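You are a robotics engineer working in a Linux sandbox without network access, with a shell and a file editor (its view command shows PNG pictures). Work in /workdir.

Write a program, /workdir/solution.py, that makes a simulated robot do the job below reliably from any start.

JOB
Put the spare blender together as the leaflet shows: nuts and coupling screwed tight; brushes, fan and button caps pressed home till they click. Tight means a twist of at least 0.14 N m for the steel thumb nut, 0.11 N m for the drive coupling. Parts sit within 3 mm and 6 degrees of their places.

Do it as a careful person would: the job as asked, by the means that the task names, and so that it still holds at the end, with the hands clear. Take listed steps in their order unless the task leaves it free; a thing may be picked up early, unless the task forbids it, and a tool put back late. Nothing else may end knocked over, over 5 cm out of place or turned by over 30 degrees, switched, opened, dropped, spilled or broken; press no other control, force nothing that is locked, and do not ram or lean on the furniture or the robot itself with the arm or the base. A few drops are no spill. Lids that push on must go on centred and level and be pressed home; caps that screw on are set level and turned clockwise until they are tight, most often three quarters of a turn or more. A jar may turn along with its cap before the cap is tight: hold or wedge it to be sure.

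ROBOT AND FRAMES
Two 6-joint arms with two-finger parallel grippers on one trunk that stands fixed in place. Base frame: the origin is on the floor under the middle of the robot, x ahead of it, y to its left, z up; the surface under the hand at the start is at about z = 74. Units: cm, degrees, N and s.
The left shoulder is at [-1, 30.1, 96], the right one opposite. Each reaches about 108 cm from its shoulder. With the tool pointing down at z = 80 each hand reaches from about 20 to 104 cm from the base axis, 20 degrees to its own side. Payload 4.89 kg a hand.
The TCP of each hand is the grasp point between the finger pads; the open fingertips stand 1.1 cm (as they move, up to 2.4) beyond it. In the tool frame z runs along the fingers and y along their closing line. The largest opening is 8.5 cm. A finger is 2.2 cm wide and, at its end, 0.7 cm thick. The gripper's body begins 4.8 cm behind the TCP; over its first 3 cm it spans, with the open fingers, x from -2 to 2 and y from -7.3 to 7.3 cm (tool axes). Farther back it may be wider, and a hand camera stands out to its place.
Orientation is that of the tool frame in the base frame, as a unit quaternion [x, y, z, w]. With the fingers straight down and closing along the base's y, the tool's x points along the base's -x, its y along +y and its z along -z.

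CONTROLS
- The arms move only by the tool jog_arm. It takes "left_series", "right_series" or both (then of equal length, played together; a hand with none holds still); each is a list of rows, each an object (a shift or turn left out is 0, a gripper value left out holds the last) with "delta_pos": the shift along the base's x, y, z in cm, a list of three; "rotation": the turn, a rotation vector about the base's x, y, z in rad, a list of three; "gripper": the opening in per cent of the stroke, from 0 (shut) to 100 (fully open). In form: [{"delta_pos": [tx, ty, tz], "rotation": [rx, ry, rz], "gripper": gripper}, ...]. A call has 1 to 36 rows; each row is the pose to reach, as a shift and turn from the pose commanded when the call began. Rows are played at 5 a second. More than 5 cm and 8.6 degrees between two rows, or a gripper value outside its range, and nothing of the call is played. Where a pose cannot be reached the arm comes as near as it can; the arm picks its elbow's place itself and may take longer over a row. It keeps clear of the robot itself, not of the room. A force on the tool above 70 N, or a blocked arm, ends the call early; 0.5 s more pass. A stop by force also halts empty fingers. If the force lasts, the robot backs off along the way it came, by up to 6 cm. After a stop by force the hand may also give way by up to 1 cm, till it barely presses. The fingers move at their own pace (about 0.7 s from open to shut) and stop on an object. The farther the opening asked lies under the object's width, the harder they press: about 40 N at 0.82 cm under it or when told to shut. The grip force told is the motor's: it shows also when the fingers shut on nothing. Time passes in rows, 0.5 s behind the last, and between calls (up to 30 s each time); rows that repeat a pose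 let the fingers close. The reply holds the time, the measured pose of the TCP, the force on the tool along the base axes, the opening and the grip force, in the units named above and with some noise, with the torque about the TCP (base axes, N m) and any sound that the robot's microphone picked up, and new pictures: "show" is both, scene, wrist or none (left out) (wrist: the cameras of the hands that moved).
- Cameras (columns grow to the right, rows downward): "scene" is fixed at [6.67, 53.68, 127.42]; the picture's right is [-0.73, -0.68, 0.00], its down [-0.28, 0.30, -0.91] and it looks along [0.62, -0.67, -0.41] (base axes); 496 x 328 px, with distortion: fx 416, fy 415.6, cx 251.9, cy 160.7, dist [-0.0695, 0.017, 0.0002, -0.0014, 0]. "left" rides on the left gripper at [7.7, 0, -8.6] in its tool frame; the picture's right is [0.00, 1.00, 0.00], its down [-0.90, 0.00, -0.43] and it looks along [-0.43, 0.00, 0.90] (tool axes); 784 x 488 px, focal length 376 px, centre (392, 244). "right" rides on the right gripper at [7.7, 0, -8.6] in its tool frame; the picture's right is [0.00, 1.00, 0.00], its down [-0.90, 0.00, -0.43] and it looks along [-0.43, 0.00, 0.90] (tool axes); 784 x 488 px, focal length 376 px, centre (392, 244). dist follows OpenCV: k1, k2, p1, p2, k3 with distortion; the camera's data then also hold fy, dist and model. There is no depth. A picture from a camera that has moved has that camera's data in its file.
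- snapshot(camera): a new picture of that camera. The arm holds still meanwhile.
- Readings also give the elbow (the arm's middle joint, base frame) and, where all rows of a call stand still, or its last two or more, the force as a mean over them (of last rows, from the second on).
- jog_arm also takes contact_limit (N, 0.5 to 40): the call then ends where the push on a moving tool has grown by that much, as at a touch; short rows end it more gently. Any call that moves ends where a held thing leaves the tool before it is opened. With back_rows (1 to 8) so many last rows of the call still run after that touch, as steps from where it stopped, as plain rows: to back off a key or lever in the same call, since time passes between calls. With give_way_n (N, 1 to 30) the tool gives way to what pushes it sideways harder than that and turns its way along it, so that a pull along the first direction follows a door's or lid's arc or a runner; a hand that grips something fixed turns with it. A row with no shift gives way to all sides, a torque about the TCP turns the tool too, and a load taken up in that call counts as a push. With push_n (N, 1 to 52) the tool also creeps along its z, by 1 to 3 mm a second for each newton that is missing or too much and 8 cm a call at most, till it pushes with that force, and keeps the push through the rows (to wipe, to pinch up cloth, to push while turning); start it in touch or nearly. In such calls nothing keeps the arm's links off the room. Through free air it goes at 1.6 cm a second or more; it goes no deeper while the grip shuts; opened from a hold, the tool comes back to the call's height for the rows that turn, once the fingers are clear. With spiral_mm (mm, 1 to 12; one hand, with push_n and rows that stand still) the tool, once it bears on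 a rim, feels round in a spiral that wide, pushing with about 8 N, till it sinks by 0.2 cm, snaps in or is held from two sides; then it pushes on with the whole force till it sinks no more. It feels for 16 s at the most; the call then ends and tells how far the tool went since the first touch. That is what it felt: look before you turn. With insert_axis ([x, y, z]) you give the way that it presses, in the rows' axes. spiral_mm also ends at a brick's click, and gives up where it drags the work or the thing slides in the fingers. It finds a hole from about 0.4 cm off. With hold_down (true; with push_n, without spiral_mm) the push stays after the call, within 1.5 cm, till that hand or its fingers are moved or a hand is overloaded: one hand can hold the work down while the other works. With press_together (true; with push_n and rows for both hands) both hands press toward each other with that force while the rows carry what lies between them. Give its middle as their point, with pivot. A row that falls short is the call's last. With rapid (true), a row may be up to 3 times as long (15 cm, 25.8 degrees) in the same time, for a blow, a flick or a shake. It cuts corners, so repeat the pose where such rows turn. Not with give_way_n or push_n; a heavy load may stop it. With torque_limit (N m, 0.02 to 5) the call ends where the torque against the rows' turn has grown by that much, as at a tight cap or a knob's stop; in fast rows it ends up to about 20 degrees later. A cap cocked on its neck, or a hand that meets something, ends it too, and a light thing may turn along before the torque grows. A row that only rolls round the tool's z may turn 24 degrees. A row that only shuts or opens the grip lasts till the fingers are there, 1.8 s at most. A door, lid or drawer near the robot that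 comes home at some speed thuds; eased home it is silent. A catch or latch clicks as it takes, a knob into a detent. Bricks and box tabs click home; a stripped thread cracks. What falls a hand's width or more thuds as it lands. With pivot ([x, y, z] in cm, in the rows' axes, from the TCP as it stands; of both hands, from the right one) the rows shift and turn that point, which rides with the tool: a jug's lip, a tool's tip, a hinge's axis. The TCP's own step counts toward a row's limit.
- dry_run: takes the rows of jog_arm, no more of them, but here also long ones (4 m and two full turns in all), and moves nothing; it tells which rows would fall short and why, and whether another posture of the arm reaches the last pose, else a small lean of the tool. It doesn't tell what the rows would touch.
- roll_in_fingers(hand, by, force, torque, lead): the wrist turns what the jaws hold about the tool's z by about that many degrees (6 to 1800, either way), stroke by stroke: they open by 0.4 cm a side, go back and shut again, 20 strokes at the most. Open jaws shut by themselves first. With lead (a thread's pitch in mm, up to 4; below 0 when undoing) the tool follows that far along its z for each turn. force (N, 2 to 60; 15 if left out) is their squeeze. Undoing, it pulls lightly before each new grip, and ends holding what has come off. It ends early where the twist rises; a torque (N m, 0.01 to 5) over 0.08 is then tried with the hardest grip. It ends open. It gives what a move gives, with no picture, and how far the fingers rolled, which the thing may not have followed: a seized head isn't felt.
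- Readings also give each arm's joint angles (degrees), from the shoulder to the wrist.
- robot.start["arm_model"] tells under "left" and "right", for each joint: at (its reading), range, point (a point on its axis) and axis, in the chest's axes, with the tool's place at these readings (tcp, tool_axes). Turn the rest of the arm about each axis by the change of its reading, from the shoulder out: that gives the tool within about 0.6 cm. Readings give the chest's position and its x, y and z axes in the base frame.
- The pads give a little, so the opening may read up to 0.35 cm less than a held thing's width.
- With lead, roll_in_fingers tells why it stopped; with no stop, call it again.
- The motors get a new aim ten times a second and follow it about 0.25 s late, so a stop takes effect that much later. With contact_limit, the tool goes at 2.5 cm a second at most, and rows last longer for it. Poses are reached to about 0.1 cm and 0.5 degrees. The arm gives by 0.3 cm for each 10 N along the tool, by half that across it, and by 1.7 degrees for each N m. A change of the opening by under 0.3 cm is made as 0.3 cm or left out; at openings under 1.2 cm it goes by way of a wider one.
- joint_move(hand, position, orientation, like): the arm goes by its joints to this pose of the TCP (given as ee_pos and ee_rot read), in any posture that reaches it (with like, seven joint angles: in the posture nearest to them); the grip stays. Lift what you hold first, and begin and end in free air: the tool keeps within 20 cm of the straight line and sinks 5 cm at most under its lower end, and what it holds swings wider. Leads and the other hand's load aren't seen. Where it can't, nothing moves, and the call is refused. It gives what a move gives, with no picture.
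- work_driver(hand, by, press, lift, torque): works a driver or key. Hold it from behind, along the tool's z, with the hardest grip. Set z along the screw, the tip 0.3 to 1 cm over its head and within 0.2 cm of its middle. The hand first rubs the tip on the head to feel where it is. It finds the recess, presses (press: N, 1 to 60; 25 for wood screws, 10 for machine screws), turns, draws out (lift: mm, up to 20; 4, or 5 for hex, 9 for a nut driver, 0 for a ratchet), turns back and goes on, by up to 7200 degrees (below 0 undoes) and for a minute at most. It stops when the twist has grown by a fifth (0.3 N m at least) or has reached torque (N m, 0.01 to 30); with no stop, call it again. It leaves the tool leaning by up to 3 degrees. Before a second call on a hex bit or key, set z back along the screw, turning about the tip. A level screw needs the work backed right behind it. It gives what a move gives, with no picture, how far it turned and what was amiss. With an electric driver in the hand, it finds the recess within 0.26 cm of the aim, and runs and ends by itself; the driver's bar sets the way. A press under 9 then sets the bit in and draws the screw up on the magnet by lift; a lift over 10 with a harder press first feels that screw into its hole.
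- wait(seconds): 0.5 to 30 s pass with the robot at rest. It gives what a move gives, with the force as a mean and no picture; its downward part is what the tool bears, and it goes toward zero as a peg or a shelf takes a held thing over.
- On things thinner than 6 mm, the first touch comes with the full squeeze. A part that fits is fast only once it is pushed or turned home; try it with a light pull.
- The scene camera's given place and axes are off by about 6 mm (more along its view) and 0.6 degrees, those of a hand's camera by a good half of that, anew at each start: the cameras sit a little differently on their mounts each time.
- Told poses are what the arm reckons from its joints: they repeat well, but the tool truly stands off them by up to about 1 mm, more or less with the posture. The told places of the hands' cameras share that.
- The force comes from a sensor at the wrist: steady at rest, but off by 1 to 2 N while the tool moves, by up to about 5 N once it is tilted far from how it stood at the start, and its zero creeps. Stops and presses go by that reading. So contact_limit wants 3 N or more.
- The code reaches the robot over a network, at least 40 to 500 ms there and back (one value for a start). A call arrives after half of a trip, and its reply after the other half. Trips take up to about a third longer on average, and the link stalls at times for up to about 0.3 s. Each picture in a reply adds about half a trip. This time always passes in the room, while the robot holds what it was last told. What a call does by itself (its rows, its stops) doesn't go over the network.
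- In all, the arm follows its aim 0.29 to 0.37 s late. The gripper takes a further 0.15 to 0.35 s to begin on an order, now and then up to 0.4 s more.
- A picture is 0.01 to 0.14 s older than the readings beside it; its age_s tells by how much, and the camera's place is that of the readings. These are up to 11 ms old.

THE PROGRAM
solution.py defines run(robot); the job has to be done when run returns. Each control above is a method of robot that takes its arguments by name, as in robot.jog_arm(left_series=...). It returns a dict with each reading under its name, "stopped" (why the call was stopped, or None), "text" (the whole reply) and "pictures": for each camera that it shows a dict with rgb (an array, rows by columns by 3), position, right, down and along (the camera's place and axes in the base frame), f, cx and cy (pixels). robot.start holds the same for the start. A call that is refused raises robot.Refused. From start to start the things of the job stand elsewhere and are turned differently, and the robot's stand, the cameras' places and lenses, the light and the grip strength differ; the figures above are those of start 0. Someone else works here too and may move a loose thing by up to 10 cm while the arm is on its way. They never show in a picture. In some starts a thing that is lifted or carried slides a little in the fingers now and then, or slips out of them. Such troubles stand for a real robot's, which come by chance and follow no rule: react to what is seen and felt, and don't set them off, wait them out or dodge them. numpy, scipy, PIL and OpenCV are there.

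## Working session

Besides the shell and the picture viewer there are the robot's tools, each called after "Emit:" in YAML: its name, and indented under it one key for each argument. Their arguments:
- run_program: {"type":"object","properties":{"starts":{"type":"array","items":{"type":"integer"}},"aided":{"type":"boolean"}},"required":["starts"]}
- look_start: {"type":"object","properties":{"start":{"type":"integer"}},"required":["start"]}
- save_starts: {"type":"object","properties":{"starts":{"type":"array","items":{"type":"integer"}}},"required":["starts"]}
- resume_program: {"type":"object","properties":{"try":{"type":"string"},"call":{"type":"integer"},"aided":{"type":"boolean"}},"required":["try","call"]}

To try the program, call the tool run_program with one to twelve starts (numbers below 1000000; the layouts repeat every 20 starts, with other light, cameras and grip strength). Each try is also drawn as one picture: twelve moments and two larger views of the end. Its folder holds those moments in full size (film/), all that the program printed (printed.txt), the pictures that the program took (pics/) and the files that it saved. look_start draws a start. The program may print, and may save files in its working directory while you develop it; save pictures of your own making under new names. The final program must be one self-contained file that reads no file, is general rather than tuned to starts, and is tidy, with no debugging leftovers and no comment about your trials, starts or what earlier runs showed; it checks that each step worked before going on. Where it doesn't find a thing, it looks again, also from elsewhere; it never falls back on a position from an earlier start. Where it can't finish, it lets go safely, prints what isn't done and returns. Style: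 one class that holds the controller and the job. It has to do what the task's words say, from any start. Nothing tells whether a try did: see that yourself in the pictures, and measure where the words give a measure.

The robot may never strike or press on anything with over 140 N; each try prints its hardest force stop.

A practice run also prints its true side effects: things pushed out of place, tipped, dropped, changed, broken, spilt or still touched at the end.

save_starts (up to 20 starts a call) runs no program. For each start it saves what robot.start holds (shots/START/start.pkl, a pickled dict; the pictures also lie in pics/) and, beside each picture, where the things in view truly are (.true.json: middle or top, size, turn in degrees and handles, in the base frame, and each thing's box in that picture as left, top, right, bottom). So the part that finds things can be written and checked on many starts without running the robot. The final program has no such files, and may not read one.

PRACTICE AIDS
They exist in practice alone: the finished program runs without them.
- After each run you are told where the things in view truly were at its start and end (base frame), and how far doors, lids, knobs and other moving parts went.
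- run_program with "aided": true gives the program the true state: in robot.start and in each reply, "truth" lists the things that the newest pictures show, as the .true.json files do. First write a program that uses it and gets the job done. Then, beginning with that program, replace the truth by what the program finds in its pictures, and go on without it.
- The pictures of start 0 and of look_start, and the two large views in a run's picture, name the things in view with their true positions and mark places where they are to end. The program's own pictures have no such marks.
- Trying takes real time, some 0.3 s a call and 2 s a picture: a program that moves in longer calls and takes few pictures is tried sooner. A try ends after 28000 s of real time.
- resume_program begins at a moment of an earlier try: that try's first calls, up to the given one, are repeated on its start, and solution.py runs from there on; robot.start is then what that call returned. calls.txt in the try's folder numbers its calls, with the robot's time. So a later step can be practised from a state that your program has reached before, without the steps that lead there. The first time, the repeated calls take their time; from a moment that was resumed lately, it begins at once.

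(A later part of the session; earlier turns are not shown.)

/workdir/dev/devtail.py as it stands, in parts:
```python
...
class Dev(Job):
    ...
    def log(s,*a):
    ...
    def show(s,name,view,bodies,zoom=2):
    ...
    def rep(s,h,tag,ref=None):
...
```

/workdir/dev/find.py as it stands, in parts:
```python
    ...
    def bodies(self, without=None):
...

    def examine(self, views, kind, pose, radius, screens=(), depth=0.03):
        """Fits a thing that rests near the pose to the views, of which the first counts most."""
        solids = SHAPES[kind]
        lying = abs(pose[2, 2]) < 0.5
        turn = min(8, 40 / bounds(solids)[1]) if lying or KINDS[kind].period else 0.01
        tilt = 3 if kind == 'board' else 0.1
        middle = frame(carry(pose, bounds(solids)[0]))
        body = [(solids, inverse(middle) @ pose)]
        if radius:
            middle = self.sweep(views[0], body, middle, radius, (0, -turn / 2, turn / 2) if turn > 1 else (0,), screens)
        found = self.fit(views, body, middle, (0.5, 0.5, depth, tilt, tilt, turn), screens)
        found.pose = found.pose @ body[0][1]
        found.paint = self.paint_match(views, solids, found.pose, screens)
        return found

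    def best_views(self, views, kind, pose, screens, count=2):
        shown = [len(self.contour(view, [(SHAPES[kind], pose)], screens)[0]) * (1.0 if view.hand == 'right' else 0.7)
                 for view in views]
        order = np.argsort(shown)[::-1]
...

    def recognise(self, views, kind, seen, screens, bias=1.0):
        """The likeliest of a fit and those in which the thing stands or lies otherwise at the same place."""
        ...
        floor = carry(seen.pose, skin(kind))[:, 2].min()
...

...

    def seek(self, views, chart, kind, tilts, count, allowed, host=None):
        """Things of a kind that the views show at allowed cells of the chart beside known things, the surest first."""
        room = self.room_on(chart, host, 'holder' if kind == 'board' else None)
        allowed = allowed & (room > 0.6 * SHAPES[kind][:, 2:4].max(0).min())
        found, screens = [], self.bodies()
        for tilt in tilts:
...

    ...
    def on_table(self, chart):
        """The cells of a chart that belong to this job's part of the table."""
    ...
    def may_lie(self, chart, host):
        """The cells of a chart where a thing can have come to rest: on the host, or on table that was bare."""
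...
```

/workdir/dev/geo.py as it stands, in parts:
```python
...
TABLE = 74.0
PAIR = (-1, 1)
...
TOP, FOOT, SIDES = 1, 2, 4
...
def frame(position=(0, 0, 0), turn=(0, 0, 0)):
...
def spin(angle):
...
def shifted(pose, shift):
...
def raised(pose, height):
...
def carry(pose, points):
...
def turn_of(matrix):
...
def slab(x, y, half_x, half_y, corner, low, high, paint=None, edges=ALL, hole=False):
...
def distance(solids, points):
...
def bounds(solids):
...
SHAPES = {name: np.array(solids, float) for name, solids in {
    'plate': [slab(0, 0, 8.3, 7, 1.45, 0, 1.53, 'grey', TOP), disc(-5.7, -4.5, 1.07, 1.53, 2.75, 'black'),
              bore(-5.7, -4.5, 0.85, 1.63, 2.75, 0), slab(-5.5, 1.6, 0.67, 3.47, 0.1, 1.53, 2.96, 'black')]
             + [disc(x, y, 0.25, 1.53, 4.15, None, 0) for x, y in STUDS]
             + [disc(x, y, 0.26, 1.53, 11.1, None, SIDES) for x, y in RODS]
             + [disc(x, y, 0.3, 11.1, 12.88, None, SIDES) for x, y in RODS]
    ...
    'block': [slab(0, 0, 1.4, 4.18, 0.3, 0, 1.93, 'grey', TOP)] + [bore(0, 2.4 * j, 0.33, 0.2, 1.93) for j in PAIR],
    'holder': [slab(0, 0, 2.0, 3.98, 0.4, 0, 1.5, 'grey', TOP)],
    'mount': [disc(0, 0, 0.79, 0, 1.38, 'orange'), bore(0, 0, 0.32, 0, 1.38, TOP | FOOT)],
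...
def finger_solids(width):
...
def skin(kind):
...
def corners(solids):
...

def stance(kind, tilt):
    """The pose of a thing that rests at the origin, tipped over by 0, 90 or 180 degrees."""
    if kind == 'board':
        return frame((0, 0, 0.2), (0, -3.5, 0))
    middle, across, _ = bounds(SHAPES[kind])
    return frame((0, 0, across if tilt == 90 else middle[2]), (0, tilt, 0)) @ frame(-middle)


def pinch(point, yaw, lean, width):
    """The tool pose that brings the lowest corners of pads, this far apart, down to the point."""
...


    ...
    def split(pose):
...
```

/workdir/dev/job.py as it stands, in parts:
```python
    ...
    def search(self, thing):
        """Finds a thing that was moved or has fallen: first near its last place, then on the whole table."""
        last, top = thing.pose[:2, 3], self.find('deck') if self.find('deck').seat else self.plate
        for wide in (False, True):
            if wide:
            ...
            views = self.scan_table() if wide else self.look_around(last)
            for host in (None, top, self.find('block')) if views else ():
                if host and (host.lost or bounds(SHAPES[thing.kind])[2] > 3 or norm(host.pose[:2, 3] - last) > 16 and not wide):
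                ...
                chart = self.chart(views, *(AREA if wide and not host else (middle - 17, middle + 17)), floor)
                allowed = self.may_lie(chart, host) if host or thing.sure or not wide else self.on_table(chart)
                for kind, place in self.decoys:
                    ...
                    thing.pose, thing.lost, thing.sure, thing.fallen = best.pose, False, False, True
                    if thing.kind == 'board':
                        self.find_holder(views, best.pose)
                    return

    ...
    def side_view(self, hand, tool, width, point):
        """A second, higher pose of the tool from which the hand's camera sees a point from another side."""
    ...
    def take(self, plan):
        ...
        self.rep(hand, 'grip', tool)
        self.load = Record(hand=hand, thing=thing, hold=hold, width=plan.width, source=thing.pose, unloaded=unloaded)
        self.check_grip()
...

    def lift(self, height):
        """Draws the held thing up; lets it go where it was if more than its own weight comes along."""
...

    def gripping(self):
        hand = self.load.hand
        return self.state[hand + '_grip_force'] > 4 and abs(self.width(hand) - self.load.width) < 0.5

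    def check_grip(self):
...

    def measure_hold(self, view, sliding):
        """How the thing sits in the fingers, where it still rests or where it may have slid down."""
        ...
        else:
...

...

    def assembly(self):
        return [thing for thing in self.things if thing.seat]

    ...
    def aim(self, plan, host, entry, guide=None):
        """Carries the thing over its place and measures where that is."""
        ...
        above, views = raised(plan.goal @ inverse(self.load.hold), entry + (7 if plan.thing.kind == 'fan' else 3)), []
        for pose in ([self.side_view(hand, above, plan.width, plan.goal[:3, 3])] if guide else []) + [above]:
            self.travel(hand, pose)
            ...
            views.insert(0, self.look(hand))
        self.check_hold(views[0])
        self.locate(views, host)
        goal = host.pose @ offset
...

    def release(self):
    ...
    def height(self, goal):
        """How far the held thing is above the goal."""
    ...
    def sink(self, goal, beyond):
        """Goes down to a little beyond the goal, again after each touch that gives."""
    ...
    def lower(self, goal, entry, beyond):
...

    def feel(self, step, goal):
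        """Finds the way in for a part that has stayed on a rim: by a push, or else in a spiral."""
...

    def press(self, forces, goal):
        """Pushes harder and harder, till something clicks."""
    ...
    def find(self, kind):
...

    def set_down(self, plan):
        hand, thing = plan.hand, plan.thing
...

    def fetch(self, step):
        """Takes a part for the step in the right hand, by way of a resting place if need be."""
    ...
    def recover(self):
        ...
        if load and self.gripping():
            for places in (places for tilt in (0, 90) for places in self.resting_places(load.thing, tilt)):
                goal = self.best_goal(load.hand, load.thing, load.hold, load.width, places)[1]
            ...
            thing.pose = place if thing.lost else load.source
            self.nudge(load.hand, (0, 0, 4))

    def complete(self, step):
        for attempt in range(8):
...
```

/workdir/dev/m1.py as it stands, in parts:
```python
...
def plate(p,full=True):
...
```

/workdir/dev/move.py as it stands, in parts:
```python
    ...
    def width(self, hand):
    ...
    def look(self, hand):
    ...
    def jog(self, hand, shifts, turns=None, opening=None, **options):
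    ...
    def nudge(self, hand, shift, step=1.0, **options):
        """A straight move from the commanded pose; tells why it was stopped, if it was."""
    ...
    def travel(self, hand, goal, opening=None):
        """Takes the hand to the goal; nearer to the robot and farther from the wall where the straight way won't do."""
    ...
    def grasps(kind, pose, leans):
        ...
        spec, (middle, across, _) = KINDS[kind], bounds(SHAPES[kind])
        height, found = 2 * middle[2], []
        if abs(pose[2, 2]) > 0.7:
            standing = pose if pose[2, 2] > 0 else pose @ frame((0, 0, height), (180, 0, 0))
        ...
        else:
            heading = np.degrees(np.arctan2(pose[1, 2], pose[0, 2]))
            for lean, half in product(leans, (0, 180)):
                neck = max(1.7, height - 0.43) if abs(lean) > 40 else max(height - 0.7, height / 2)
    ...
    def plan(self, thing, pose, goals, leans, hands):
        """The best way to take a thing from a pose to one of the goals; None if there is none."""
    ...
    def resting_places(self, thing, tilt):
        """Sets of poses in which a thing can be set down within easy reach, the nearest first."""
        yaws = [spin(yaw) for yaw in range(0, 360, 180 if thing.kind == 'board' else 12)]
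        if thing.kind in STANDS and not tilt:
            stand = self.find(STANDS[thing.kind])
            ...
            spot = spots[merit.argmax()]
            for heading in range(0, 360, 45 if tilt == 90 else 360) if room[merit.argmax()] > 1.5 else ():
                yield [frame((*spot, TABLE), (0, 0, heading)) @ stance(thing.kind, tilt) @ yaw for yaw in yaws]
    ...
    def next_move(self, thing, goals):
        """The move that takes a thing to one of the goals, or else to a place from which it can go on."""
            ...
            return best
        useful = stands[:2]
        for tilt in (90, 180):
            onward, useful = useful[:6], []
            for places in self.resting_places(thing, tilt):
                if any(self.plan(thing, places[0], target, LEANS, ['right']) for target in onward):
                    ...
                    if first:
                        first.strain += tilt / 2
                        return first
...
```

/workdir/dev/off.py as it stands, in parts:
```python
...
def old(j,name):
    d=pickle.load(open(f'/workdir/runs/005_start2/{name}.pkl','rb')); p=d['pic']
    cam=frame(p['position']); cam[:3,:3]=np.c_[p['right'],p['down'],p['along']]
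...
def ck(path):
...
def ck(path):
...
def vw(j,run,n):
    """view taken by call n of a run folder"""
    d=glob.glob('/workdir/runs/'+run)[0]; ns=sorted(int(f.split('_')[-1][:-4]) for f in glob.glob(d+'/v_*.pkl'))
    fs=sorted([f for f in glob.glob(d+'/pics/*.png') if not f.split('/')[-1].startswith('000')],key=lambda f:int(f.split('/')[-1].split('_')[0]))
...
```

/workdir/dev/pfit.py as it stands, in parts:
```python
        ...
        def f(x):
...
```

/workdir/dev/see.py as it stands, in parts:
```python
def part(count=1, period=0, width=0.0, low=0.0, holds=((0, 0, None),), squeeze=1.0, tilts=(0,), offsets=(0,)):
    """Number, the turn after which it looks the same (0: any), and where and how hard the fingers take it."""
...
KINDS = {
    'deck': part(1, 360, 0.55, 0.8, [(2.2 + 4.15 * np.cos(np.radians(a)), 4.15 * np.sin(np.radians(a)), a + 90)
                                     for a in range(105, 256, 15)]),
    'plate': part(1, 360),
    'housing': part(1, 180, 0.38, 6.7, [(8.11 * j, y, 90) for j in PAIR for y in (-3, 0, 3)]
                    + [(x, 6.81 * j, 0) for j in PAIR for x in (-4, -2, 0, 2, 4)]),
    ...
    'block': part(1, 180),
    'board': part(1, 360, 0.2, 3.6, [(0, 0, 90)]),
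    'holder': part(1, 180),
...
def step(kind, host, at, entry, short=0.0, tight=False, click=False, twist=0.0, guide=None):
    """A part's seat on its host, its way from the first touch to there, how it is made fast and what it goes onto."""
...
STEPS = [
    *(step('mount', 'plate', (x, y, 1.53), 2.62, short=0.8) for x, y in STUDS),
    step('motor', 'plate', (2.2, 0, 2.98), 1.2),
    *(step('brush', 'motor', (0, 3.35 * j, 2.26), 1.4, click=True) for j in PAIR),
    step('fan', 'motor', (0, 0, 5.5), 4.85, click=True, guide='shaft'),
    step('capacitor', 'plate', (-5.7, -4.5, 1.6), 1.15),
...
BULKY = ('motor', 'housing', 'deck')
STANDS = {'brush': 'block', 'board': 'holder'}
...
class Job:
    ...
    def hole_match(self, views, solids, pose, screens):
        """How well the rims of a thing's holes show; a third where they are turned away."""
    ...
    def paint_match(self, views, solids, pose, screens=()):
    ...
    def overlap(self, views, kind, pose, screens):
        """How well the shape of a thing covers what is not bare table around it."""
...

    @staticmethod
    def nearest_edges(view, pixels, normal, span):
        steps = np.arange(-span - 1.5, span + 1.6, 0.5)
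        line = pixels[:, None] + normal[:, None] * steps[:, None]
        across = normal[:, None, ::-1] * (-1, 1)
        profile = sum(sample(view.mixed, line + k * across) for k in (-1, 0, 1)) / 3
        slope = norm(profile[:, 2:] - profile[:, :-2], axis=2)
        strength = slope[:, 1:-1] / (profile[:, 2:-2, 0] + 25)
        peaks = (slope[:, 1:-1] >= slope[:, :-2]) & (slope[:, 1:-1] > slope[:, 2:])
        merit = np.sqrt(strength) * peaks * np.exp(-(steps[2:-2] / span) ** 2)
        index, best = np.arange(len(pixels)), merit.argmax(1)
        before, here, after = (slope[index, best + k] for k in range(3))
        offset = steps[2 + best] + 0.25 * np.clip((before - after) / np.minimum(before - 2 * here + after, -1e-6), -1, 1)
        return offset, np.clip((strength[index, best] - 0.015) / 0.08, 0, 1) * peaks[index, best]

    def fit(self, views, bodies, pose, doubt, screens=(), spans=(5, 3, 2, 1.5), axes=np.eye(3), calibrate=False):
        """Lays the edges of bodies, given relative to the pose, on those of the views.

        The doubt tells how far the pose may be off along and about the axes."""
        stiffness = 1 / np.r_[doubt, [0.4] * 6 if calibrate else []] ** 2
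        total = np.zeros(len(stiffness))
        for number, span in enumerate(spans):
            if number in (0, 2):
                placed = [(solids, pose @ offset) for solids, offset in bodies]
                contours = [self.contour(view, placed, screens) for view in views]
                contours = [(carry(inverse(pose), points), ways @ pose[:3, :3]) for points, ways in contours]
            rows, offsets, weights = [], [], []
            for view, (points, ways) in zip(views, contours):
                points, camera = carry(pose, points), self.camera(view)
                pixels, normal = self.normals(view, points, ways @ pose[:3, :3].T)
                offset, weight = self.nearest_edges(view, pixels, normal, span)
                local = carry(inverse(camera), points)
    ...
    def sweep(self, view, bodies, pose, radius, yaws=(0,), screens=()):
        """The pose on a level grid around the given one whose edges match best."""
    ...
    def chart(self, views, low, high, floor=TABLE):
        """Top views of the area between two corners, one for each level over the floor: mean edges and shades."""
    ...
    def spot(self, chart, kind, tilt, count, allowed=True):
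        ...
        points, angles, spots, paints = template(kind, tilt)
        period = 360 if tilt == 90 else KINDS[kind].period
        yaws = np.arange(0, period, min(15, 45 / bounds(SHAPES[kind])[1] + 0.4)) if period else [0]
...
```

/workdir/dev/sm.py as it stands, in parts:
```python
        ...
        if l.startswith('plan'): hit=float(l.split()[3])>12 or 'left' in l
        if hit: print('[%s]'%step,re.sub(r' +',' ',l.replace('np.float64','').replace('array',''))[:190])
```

View /workdir/view/c.png

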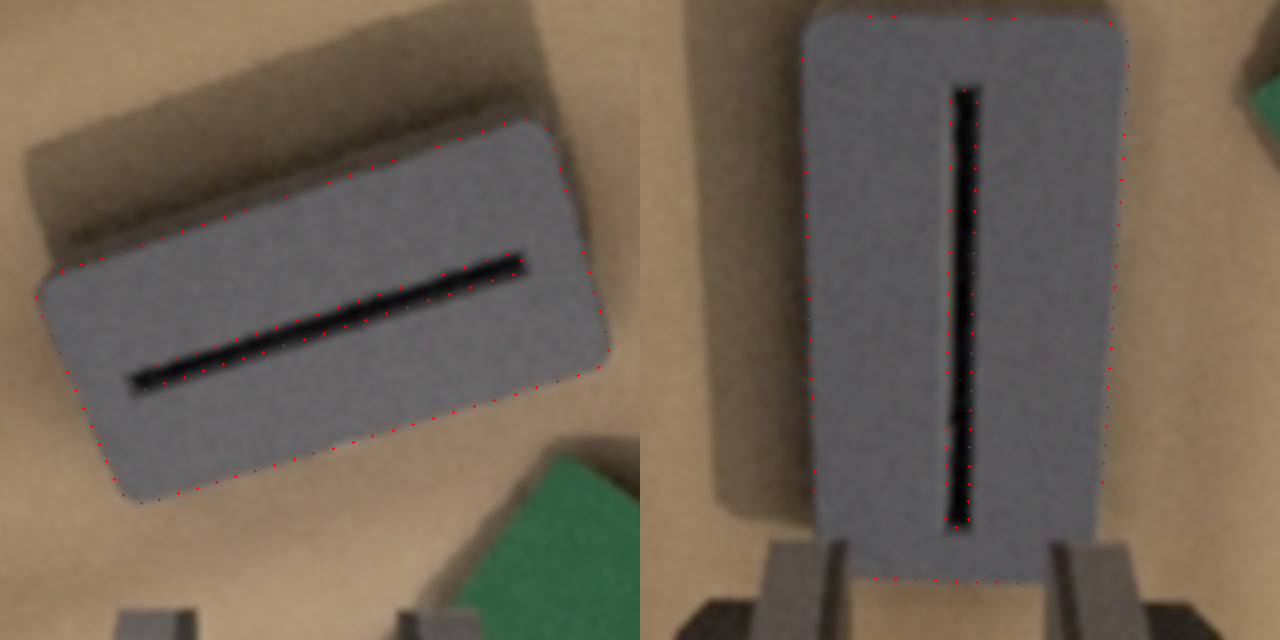

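```bash
cd /workdir; cat > /tmp/sub.py <<'E'
def sub(f,a,b):
    s=open('/workdir/dev/'+f).read(); assert s.count(a)==1,(f,s.count(a),a); open('/workdir/dev/'+f,'w').write(s.replace(a,b))
def between(f,a,b,new):
    s=open('/workdir/dev/'+f).read(); i=s.index(a); k=s.index(b,i+1); open('/workdir/dev/'+f,'w').write(s[:i]+new+s[k:])
E
python3 - <<'E'
exec(open('/tmp/sub.py').read())
sub('geo.py',"'holder': [slab(0, 0, 2.0, 3.98, 0.4, 0, 1.5, 'grey', TOP)],",
 "'holder': [slab(0, 0, 2.0, 3.98, 0.4, 0, 1.3, 'grey', TOP), slab(0, 0, 0.145, 3.07, 0, 0.2, 1.3, None, TOP, True)],")
between('geo.py',"def stance(","def pinch(",'''def stance(kind, tilt):
    """The pose of a thing that rests at the origin, tipped over by a multiple of 90 degrees."""
    if kind == 'board' and not tilt:
        return frame((0, 0, 0.2), (0, -3.5, 0))
    pose = frame(turn=(0, tilt, 0)) @ frame(-bounds(SHAPES[kind])[0])
    return raised(pose, -carry(pose, corners(SHAPES[kind]))[..., 2].min())


''')
sub('geo.py',"'board': part(1, 360, 0.2, 3.6, [(0, 0, 90)]),","'board': part(1, 360, 0.2, 3.6, [(0, 0, 90)], tilts=(0, 90, 270)),")
sub('see.py',"period = 360 if tilt == 90 else","period = 360 if tilt % 180 else")
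between('find.py',"    def examine(","    def best_views(",'''    def examine(self, views, kind, pose, radius, screens=(), depth=0.03):
        """Fits a thing that rests near the pose to the views, of which the first counts most."""
        solids = SHAPES[kind]
        lying = abs(pose[2, 2]) < 0.9
        turn = min(8, 40 / bounds(solids)[1]) if lying or KINDS[kind].period else 0.01
        tilt = 3 if kind == 'board' else 0.1
        middle = frame(carry(pose, bounds(solids)[0]))
        body = [(solids, inverse(middle) @ pose)]
        if radius:
            middle = self.sweep(views[0], body, middle, radius, (0, -turn / 2, turn / 2) if turn > 1 else (0,), screens)
        if lying and kind == 'board':
            middle = self.fit(views, body, middle, (1, 1, 1, 15, 15, 10), screens, (14, 12, 10, 8, 6)).pose
        found = self.fit(views, body, middle, (0.5, 0.5, depth, tilt, tilt, turn), screens)
        found.pose = found.pose @ body[0][1]
        found.paint = self.paint_match(views, solids, found.pose, screens)
        return found

''')
between('find.py',"    def recognise(","    def seek(",'''    @staticmethod
    def other_stances(kind, pose):
        """The other poses in which a thing could rest where it seems to have this one."""
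        middle, tilts = frame(bounds(SHAPES[kind])[0]), KINDS[kind].tilts
        if kind == 'board':
            return [pose @ middle @ spin(face) @ frame(turn=(turn, 0, 0)) @ inverse(middle)
                    for face in (0, 180) for turn in range(0, 360, 90 if abs(pose[2, 2]) < 0.9 else 180) if face or turn]
        place = *(pose @ middle)[:2, 3], carry(pose, skin(kind))[:, 2].min()
        return [frame(place, (0, 0, yaw)) @ stance(kind, tilt)
                for tilt in tilts if len(tilts) > 1 for yaw in range(0, 360, 20 if tilt == 90 else 360)]

    def recognise(self, views, kind, seen, screens, bias=1.0):
        """The likeliest of a fit and those in which the thing stands or lies otherwise at the same place."""
        options = [seen] + [self.examine(views, kind, pose, 1.2, screens, 0.1) for pose in self.other_stances(kind, seen.pose)]
        for option in options:
            sunk = max(0, TABLE - 0.25 - carry(option.pose, skin(kind))[:, 2].min())
            option.score = (np.cbrt(option.match * option.paint * self.overlap(views, kind, option.pose, screens))
                            * (0.8 + 0.6 * self.hole_match(views, SHAPES[kind], option.pose, screens)) / (1 + sunk))
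        self.log('stances', kind, [(round(float(o.score), 2), round(float(o.match), 2), round(float(o.paint), 2), round(float(o.pose[2, 2]), 1), round(float(o.pose[2, 0]), 1), int(np.degrees(np.arctan2(o.pose[1, 2], o.pose[0, 2])))) for o in [seen] + sorted(options[1:], key=lambda o: -o.score)[:5]])
        return max(options, key=lambda option: option.score * (bias if option.pose[:3, 2] @ seen.pose[:3, 2] > 0.9 else 1))

    def room_on(self, chart, *without):
        """How far each cell of the chart lies from the known things that stand on its floor."""
        room, cells = np.full(chart.shape, 9.0), np.dstack([chart.x, chart.y, np.full(chart.shape, chart.floor + 0.4)])
        for thing in self.things:
            if not thing.lost and thing.kind not in without:
                near = norm(cells - thing.pose[:3, 3], axis=2) < 2 * bounds(SHAPES[thing.kind])[2] + 5
                room[near] = np.minimum(room[near], distance(SHAPES[thing.kind], carry(inverse(thing.pose), cells[near])))
        return room

''')
sub('find.py',"""        room = self.room_on(chart, host, 'holder' if kind == 'board' else None)
        allowed = allowed & (room > 0.6 * SHAPES[kind][:, 2:4].max(0).min())
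""","""        if kind != 'board':
            allowed = allowed & (self.room_on(chart, host) > 0.6 * SHAPES[kind][:, 2:4].max(0).min())
""")
sub('move.py',"""        height, found = 2 * middle[2], []
        if abs(pose[2, 2]) > 0.7:""","""        height, found = 2 * middle[2], list(Job.edge_grasps(pose, leans)) if kind == 'board' else []
        if abs(pose[2, 2]) > 0.9:""")
sub('move.py',"""        else:
            heading = np""","""        elif kind != 'board':
            heading = np""")
sub('move.py',"""    @staticmethod
    def grasps(""","""    @staticmethod
    def edge_grasps(pose, leans):
        \"\"\"Ways to take the board by its side edges, by which it can be stood up or laid down.\"\"\"
        for side, lean, half, along in product(PAIR, leans, (0, 180), (1.0, 1.8)):
            face = pose @ frame((0, 0, 2.75), (0, 90 * side, half * 0)) @ spin(half)
            tool = face @ pinch((np.sign(lean) * along, 0, -0.6), 0, lean, 6.0)
            back = max(0, TABLE - 0.06 - carry(tool, corners(finger_solids(6.0)))[..., 2].min()) / max(face[2, 2], 0.01)
            if back < 0.65:
                yield shifted(tool, back * face[:3, 2]), 6.0

    @staticmethod
    def grasps(""".replace(", half * 0)",", 0)"))
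sub('move.py',"""        yaws = [spin(yaw) for yaw in range(0, 360, 180 if thing.kind == 'board' else 12)]
""","""        yaws = [spin(yaw) for yaw in range(0, 360, 12 if thing.kind != 'board' else 360 if tilt else 180)]
""")
sub('move.py',"range(0, 360, 45 if tilt == 90 else 360)","range(0, 360, 45 if tilt % 180 else 360)")
sub('move.py',"""        useful = stands[:2]
        for tilt in (90, 180):
            onward, useful = useful[:6], []
            for places""","""        useful = stands[:2]
        for tilt in (270, 90, 180):
            onward = useful[:8]
            for places""")
sub('move.py',"first.strain += tilt / 2","first.strain += 40 + len(onward)")
sub('job.py',"""        last, top = thing.pose[:2, 3], self.find('deck') if self.find('deck').seat else self.plate
""","""        last, hosts = thing.pose[:2, 3], [self.find(kind) for kind in ('deck', 'block')] + [self.plate] * (not self.find('deck').seat)
""")
sub('job.py',"for host in (None, top, self.find('block')) if views else ():","for host in [None] + hosts if views else ():")
sub('job.py',"allowed = self.may_lie(chart, host) if host or thing.sure or not wide else self.on_table(chart)",
 "anywhere = thing.kind == 'board' or wide and not host and not thing.sure\n                allowed = self.on_table(chart) if anywhere else self.may_lie(chart, host)")
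sub('job.py',"""                    if thing.kind == 'board':
                        self.find_holder""","""                    if thing.kind == 'board' and abs(best.pose[2, 2]) > 0.9:
                        self.find_holder""")
between('job.py',"        self.load = Record(hand=hand, thing=thing","    def lift(",'''        broad = thing.kind in BULKY or thing.kind == 'board' and plan.width > 1
        self.load = Record(hand=hand, thing=thing, hold=hold, width=plan.width, broad=broad, source=thing.pose, unloaded=unloaded)
        self.check_grip()
        view = self.look(hand)
        doubt = (0.06, 0.1, 0.02, 1, 0.3, 2) if broad else (0.06, 0.05, 0.01, 0.1, 0.1, 0.1)
        self.load.hold = self.measure_hold(view, doubt).hold
        self.load.looks = self.measure_slide(view).hold
        self.lift(2.5)

''')
sub('job.py',"abs(self.width(hand) - self.load.width) < 0.5","abs(self.width(hand) - self.load.width) < min(0.45, 0.6 * self.load.width)")
between('job.py',"    def measure_hold(","    def assembly(",'''    def measure_hold(self, view, doubt, starts=((0, 0),)):
        """How the thing sits in the fingers: the best of fits that begin so far along the pads and down."""
        tool, solids = self.tool(self.load.hand), SHAPES[self.load.thing.kind]
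        view, grip = Record(**{**vars(view), 'held': []}), tool @ frame((0, 0, 1.8))
        body = [(solids, inverse(grip) @ tool @ self.load.hold)]
        level = np.cross(tool[:3, 1], (0, 0, 1)) / norm(tool[:2, 1])
        axes, screens = np.c_[level, tool[:3, 1], np.cross(level, tool[:3, 1])], self.bodies(self.load.thing)
        fits = [self.fit([view], body, shifted(grip, axes @ (along, 0, -down)), doubt, screens, (5, 4, 3, 2, 1.5), axes)
                for along, down in starts]
        found = max(fits, key=lambda seen: seen.match + 0.2 * (seen.pose[2, 3] - grip[2, 3]))
        found.hold = inverse(tool) @ found.pose @ body[0][1]
        change = inverse(grip) @ found.pose
        self.log('held', len(starts), self.load.thing.kind, change[:3, 3], turn_of(change), 'match', found.match, found.count)
        self.show('held%d' % len(starts), view, [(solids, found.pose @ body[0][1])])
        return found

    def measure_slide(self, view):
        doubt = (0.3, 0.05, 0.5, 1, 4, 2) if self.load.broad else (0.005, 0.01, 0.5, 0.1, 0.1, 0.1)
        return self.measure_hold(view, doubt, [(0, down) for down in (0, 0.25, 0.5, 0.75)])

    def check_hold(self, view):
        """Takes into account how the thing has slid in the fingers; tells whether it still sits well there."""
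        self.check_grip()
        load, seen = self.load, self.measure_slide(view)
        if not load.broad:
            aside = self.measure_hold(view, (0.3, 0.01, 0.3, 0.1, 0.1, 0.1), list(product((-1, -0.5, 0.5, 1), (-0.4, 0.1, 0.7))))
            if aside.match > seen.match + 0.24:
                self.log('SLID aside')
                load.hold = load.looks = aside.hold
                return False
        slide = seen.hold @ inverse(load.looks)
        if load.broad or norm(slide[:3, 3]) > 0.15:
            self.log('SLID' if norm(carry(slide, (0, 0, 1.8)) - (0, 0, 1.8)) > 0.15 or norm(turn_of(slide)) > 0.7 else 'slid', carry(slide, (0, 0, 1.8)) - (0, 0, 1.8), turn_of(slide))
            load.hold, load.looks = slide @ load.hold, seen.hold
        return load.broad or norm(slide[:3, 3]) < 0.4

''')
sub('job.py',"""        for pose in ([self.side_view(hand, above, plan.width, plan.goal[:3, 3])] if guide else []) + [above]:""",
"""        twice = guide or host.kind == 'holder'
        for pose in ([self.side_view(hand, above, plan.width, plan.goal[:3, 3])] if twice else []) + [above]:""")
sub('job.py',"""        self.check_hold(views[0])
""","""        if not self.check_hold(views[0]) and host.seat:
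            raise RuntimeError(f'the {plan.thing.kind} has slid in the fingers')
""")
between('job.py',"    def feel(","    def press(",'''    def spiral(self, goal):
        self.jog(self.load.hand, np.zeros((3, 3)), push_n=8, spiral_mm=4, insert_axis=[0, 0, -1])
        self.rep(self.load.hand, 'spiral', goal @ inverse(self.load.hold))

    def feel(self, step, goal):
        """Finds the way in for a part that has stayed on a rim: by a push, or else in a spiral."""
        on_rim = step.entry - step.short - 0.3
        if self.height(goal) > on_rim:
            self.jog('right', np.zeros((3, 3)), push_n=16 if step.kind == 'seal' else 8)
            self.rep('right', 'push 0', goal @ inverse(self.load.hold))
        if self.height(goal) > on_rim:
            self.spiral(goal)

''')
between('job.py',"    def set_down(","    def fetch(",'''    def stand_up(self, plan):
        """Stands a brush in the block, or the board in its holder."""
        for attempt in range(3):
            if attempt:
                self.lift(2)
            goal = plan.goal = self.aim(plan, self.find(STANDS[plan.thing.kind]), 0.7)
            self.lower(goal, 0.7, 0)
            if self.height(goal) > 0.4:
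                self.spiral(goal)
            if self.height(goal) < 0.4:
                break
        self.release()
        plan.thing.pose = raised(goal, -0.85) if plan.thing.kind == 'brush' else raised(goal, -0.6) @ stance('board', 0)

    def set_down(self, plan):
        if plan.thing.kind in STANDS and plan.goal[2, 2] > 0.9:
            return self.stand_up(plan)
        self.travel(plan.hand, raised(plan.goal @ inverse(self.load.hold), 1.2))
        self.sink(plan.goal, 0.3)
        self.release()
        plan.thing.pose = plan.goal

''')
sub('job.py',"for tilt in (0, 90) for places","for tilt in (0, 270, 90, 180) for places")
sub('job.py',"""            self.nudge(load.hand, (0, 0, 4))

    def complete""","""            self.grip(load.hand, self.width(load.hand) + 0.7)
            self.nudge(load.hand, (0, 0, 4))

    def complete""")
E
cat > /tmp/c.py <<'E'
exec(open('/workdir/dev/off.py').read())
Job.log=lambda s,*a: print(*a)
for run,c in (('023_start40',380),('023_start58',459)):
    j=ck(run+'/ck_%d.pkl'%c); d='/workdir/runs/'+run; t0=time.time()
    ns=sorted(int(f.split('_')[-1][:-4]) for f in glob.glob(d+'/v_*.pkl')); vs=[vw(j,run,n) for n in [n for n in ns if n>c][:4]]
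    j.look_around=lambda p: vs; j.travel=None
    t=j.find('board'); j.search(t); print(t.pose.round(2),time.time()-t0)
    goals=[j.plate.pose@STEPS[9].seat]
    for k in range(5):
        t0=time.time(); p=j.next_move(t,goals)
        if not p: print('none',time.time()-t0); break
        print(p.hand,round(p.strain,1),p.width,'goal',p.goal[:3,3],p.goal[:3,2],p.goal[:3,0],'tool',(t.pose@inverse(p.hold))[:3,2],(p.goal@inverse(p.hold))[:3,2],'%.1f'%(time.time()-t0))
        if p.goals is goals: break
        t.pose=raised(p.goal,-.6)@stance('board',0) if p.goal[2,2]>.9 else p.goal
    t.pose=j.find('holder').pose@frame((0,0,5.7),(180,0,0)); print('inverted')
    for k in range(5):
        t0=time.time(); p=j.next_move(t,goals)
        if not p: print('none',time.time()-t0); break
        print(p.hand,round(p.strain,1),p.width,'goal',p.goal[:3,3],p.goal[:3,2],p.goal[:3,0],'tool',(t.pose@inverse(p.hold))[:3,2],(p.goal@inverse(p.hold))[:3,2],'%.1f'%(time.time()-t0))
        if p.goals is goals: break
        t.pose=raised(p.goal,-.6)@stance('board',0) if p.goal[2,2]>.9 else p.goal
E
python3 /tmp/c.py 2>&1 | sed 's/np.float64//g' | cut -c1-260
```

```text
stances board [(0.22, 0.36, 0.55, 1, -57)]
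stances board [(0.28, 0.15, 0.51, 1, -77)]
stances board [(0.05, 0.18, 0.04, 1, -75)]
search board False None [((0.22), array([ 88.52, -12.21,  76.95]), (1.0)), ((0.28), array([ 84.29, -10.4 ,  76.95]), (1.0)), ((0.05), array([ 85.01, -15.9 ,  76.94]), (1.0))]
Traceback (most recent call last):
  File "/tmp/c.py", line 7, in <module>
    t=j.find('board'); j.search(t); print(t.pose.round(2),time.time()-t0)
                       ~~~~~~~~^^^
  File "/tmp/all_7813.py", line 1096, in search
    self.travel('right', pointing((50, -35, 104)))
    ~~~~~~~~~~~^^^^^^^^^^^^^^^^^^^^^^^^^^^^^^^^^^^
TypeError: 'NoneType' object is not callableTraceback (most recent call last):
  File "<stdin>", line 13, in <module>
  File "<string>", line 2, in sub
AssertionError: ('geo.py', 0, "'board': part(1, 360, 0.2, 3.6, [(0, 0, 90)]),")
```

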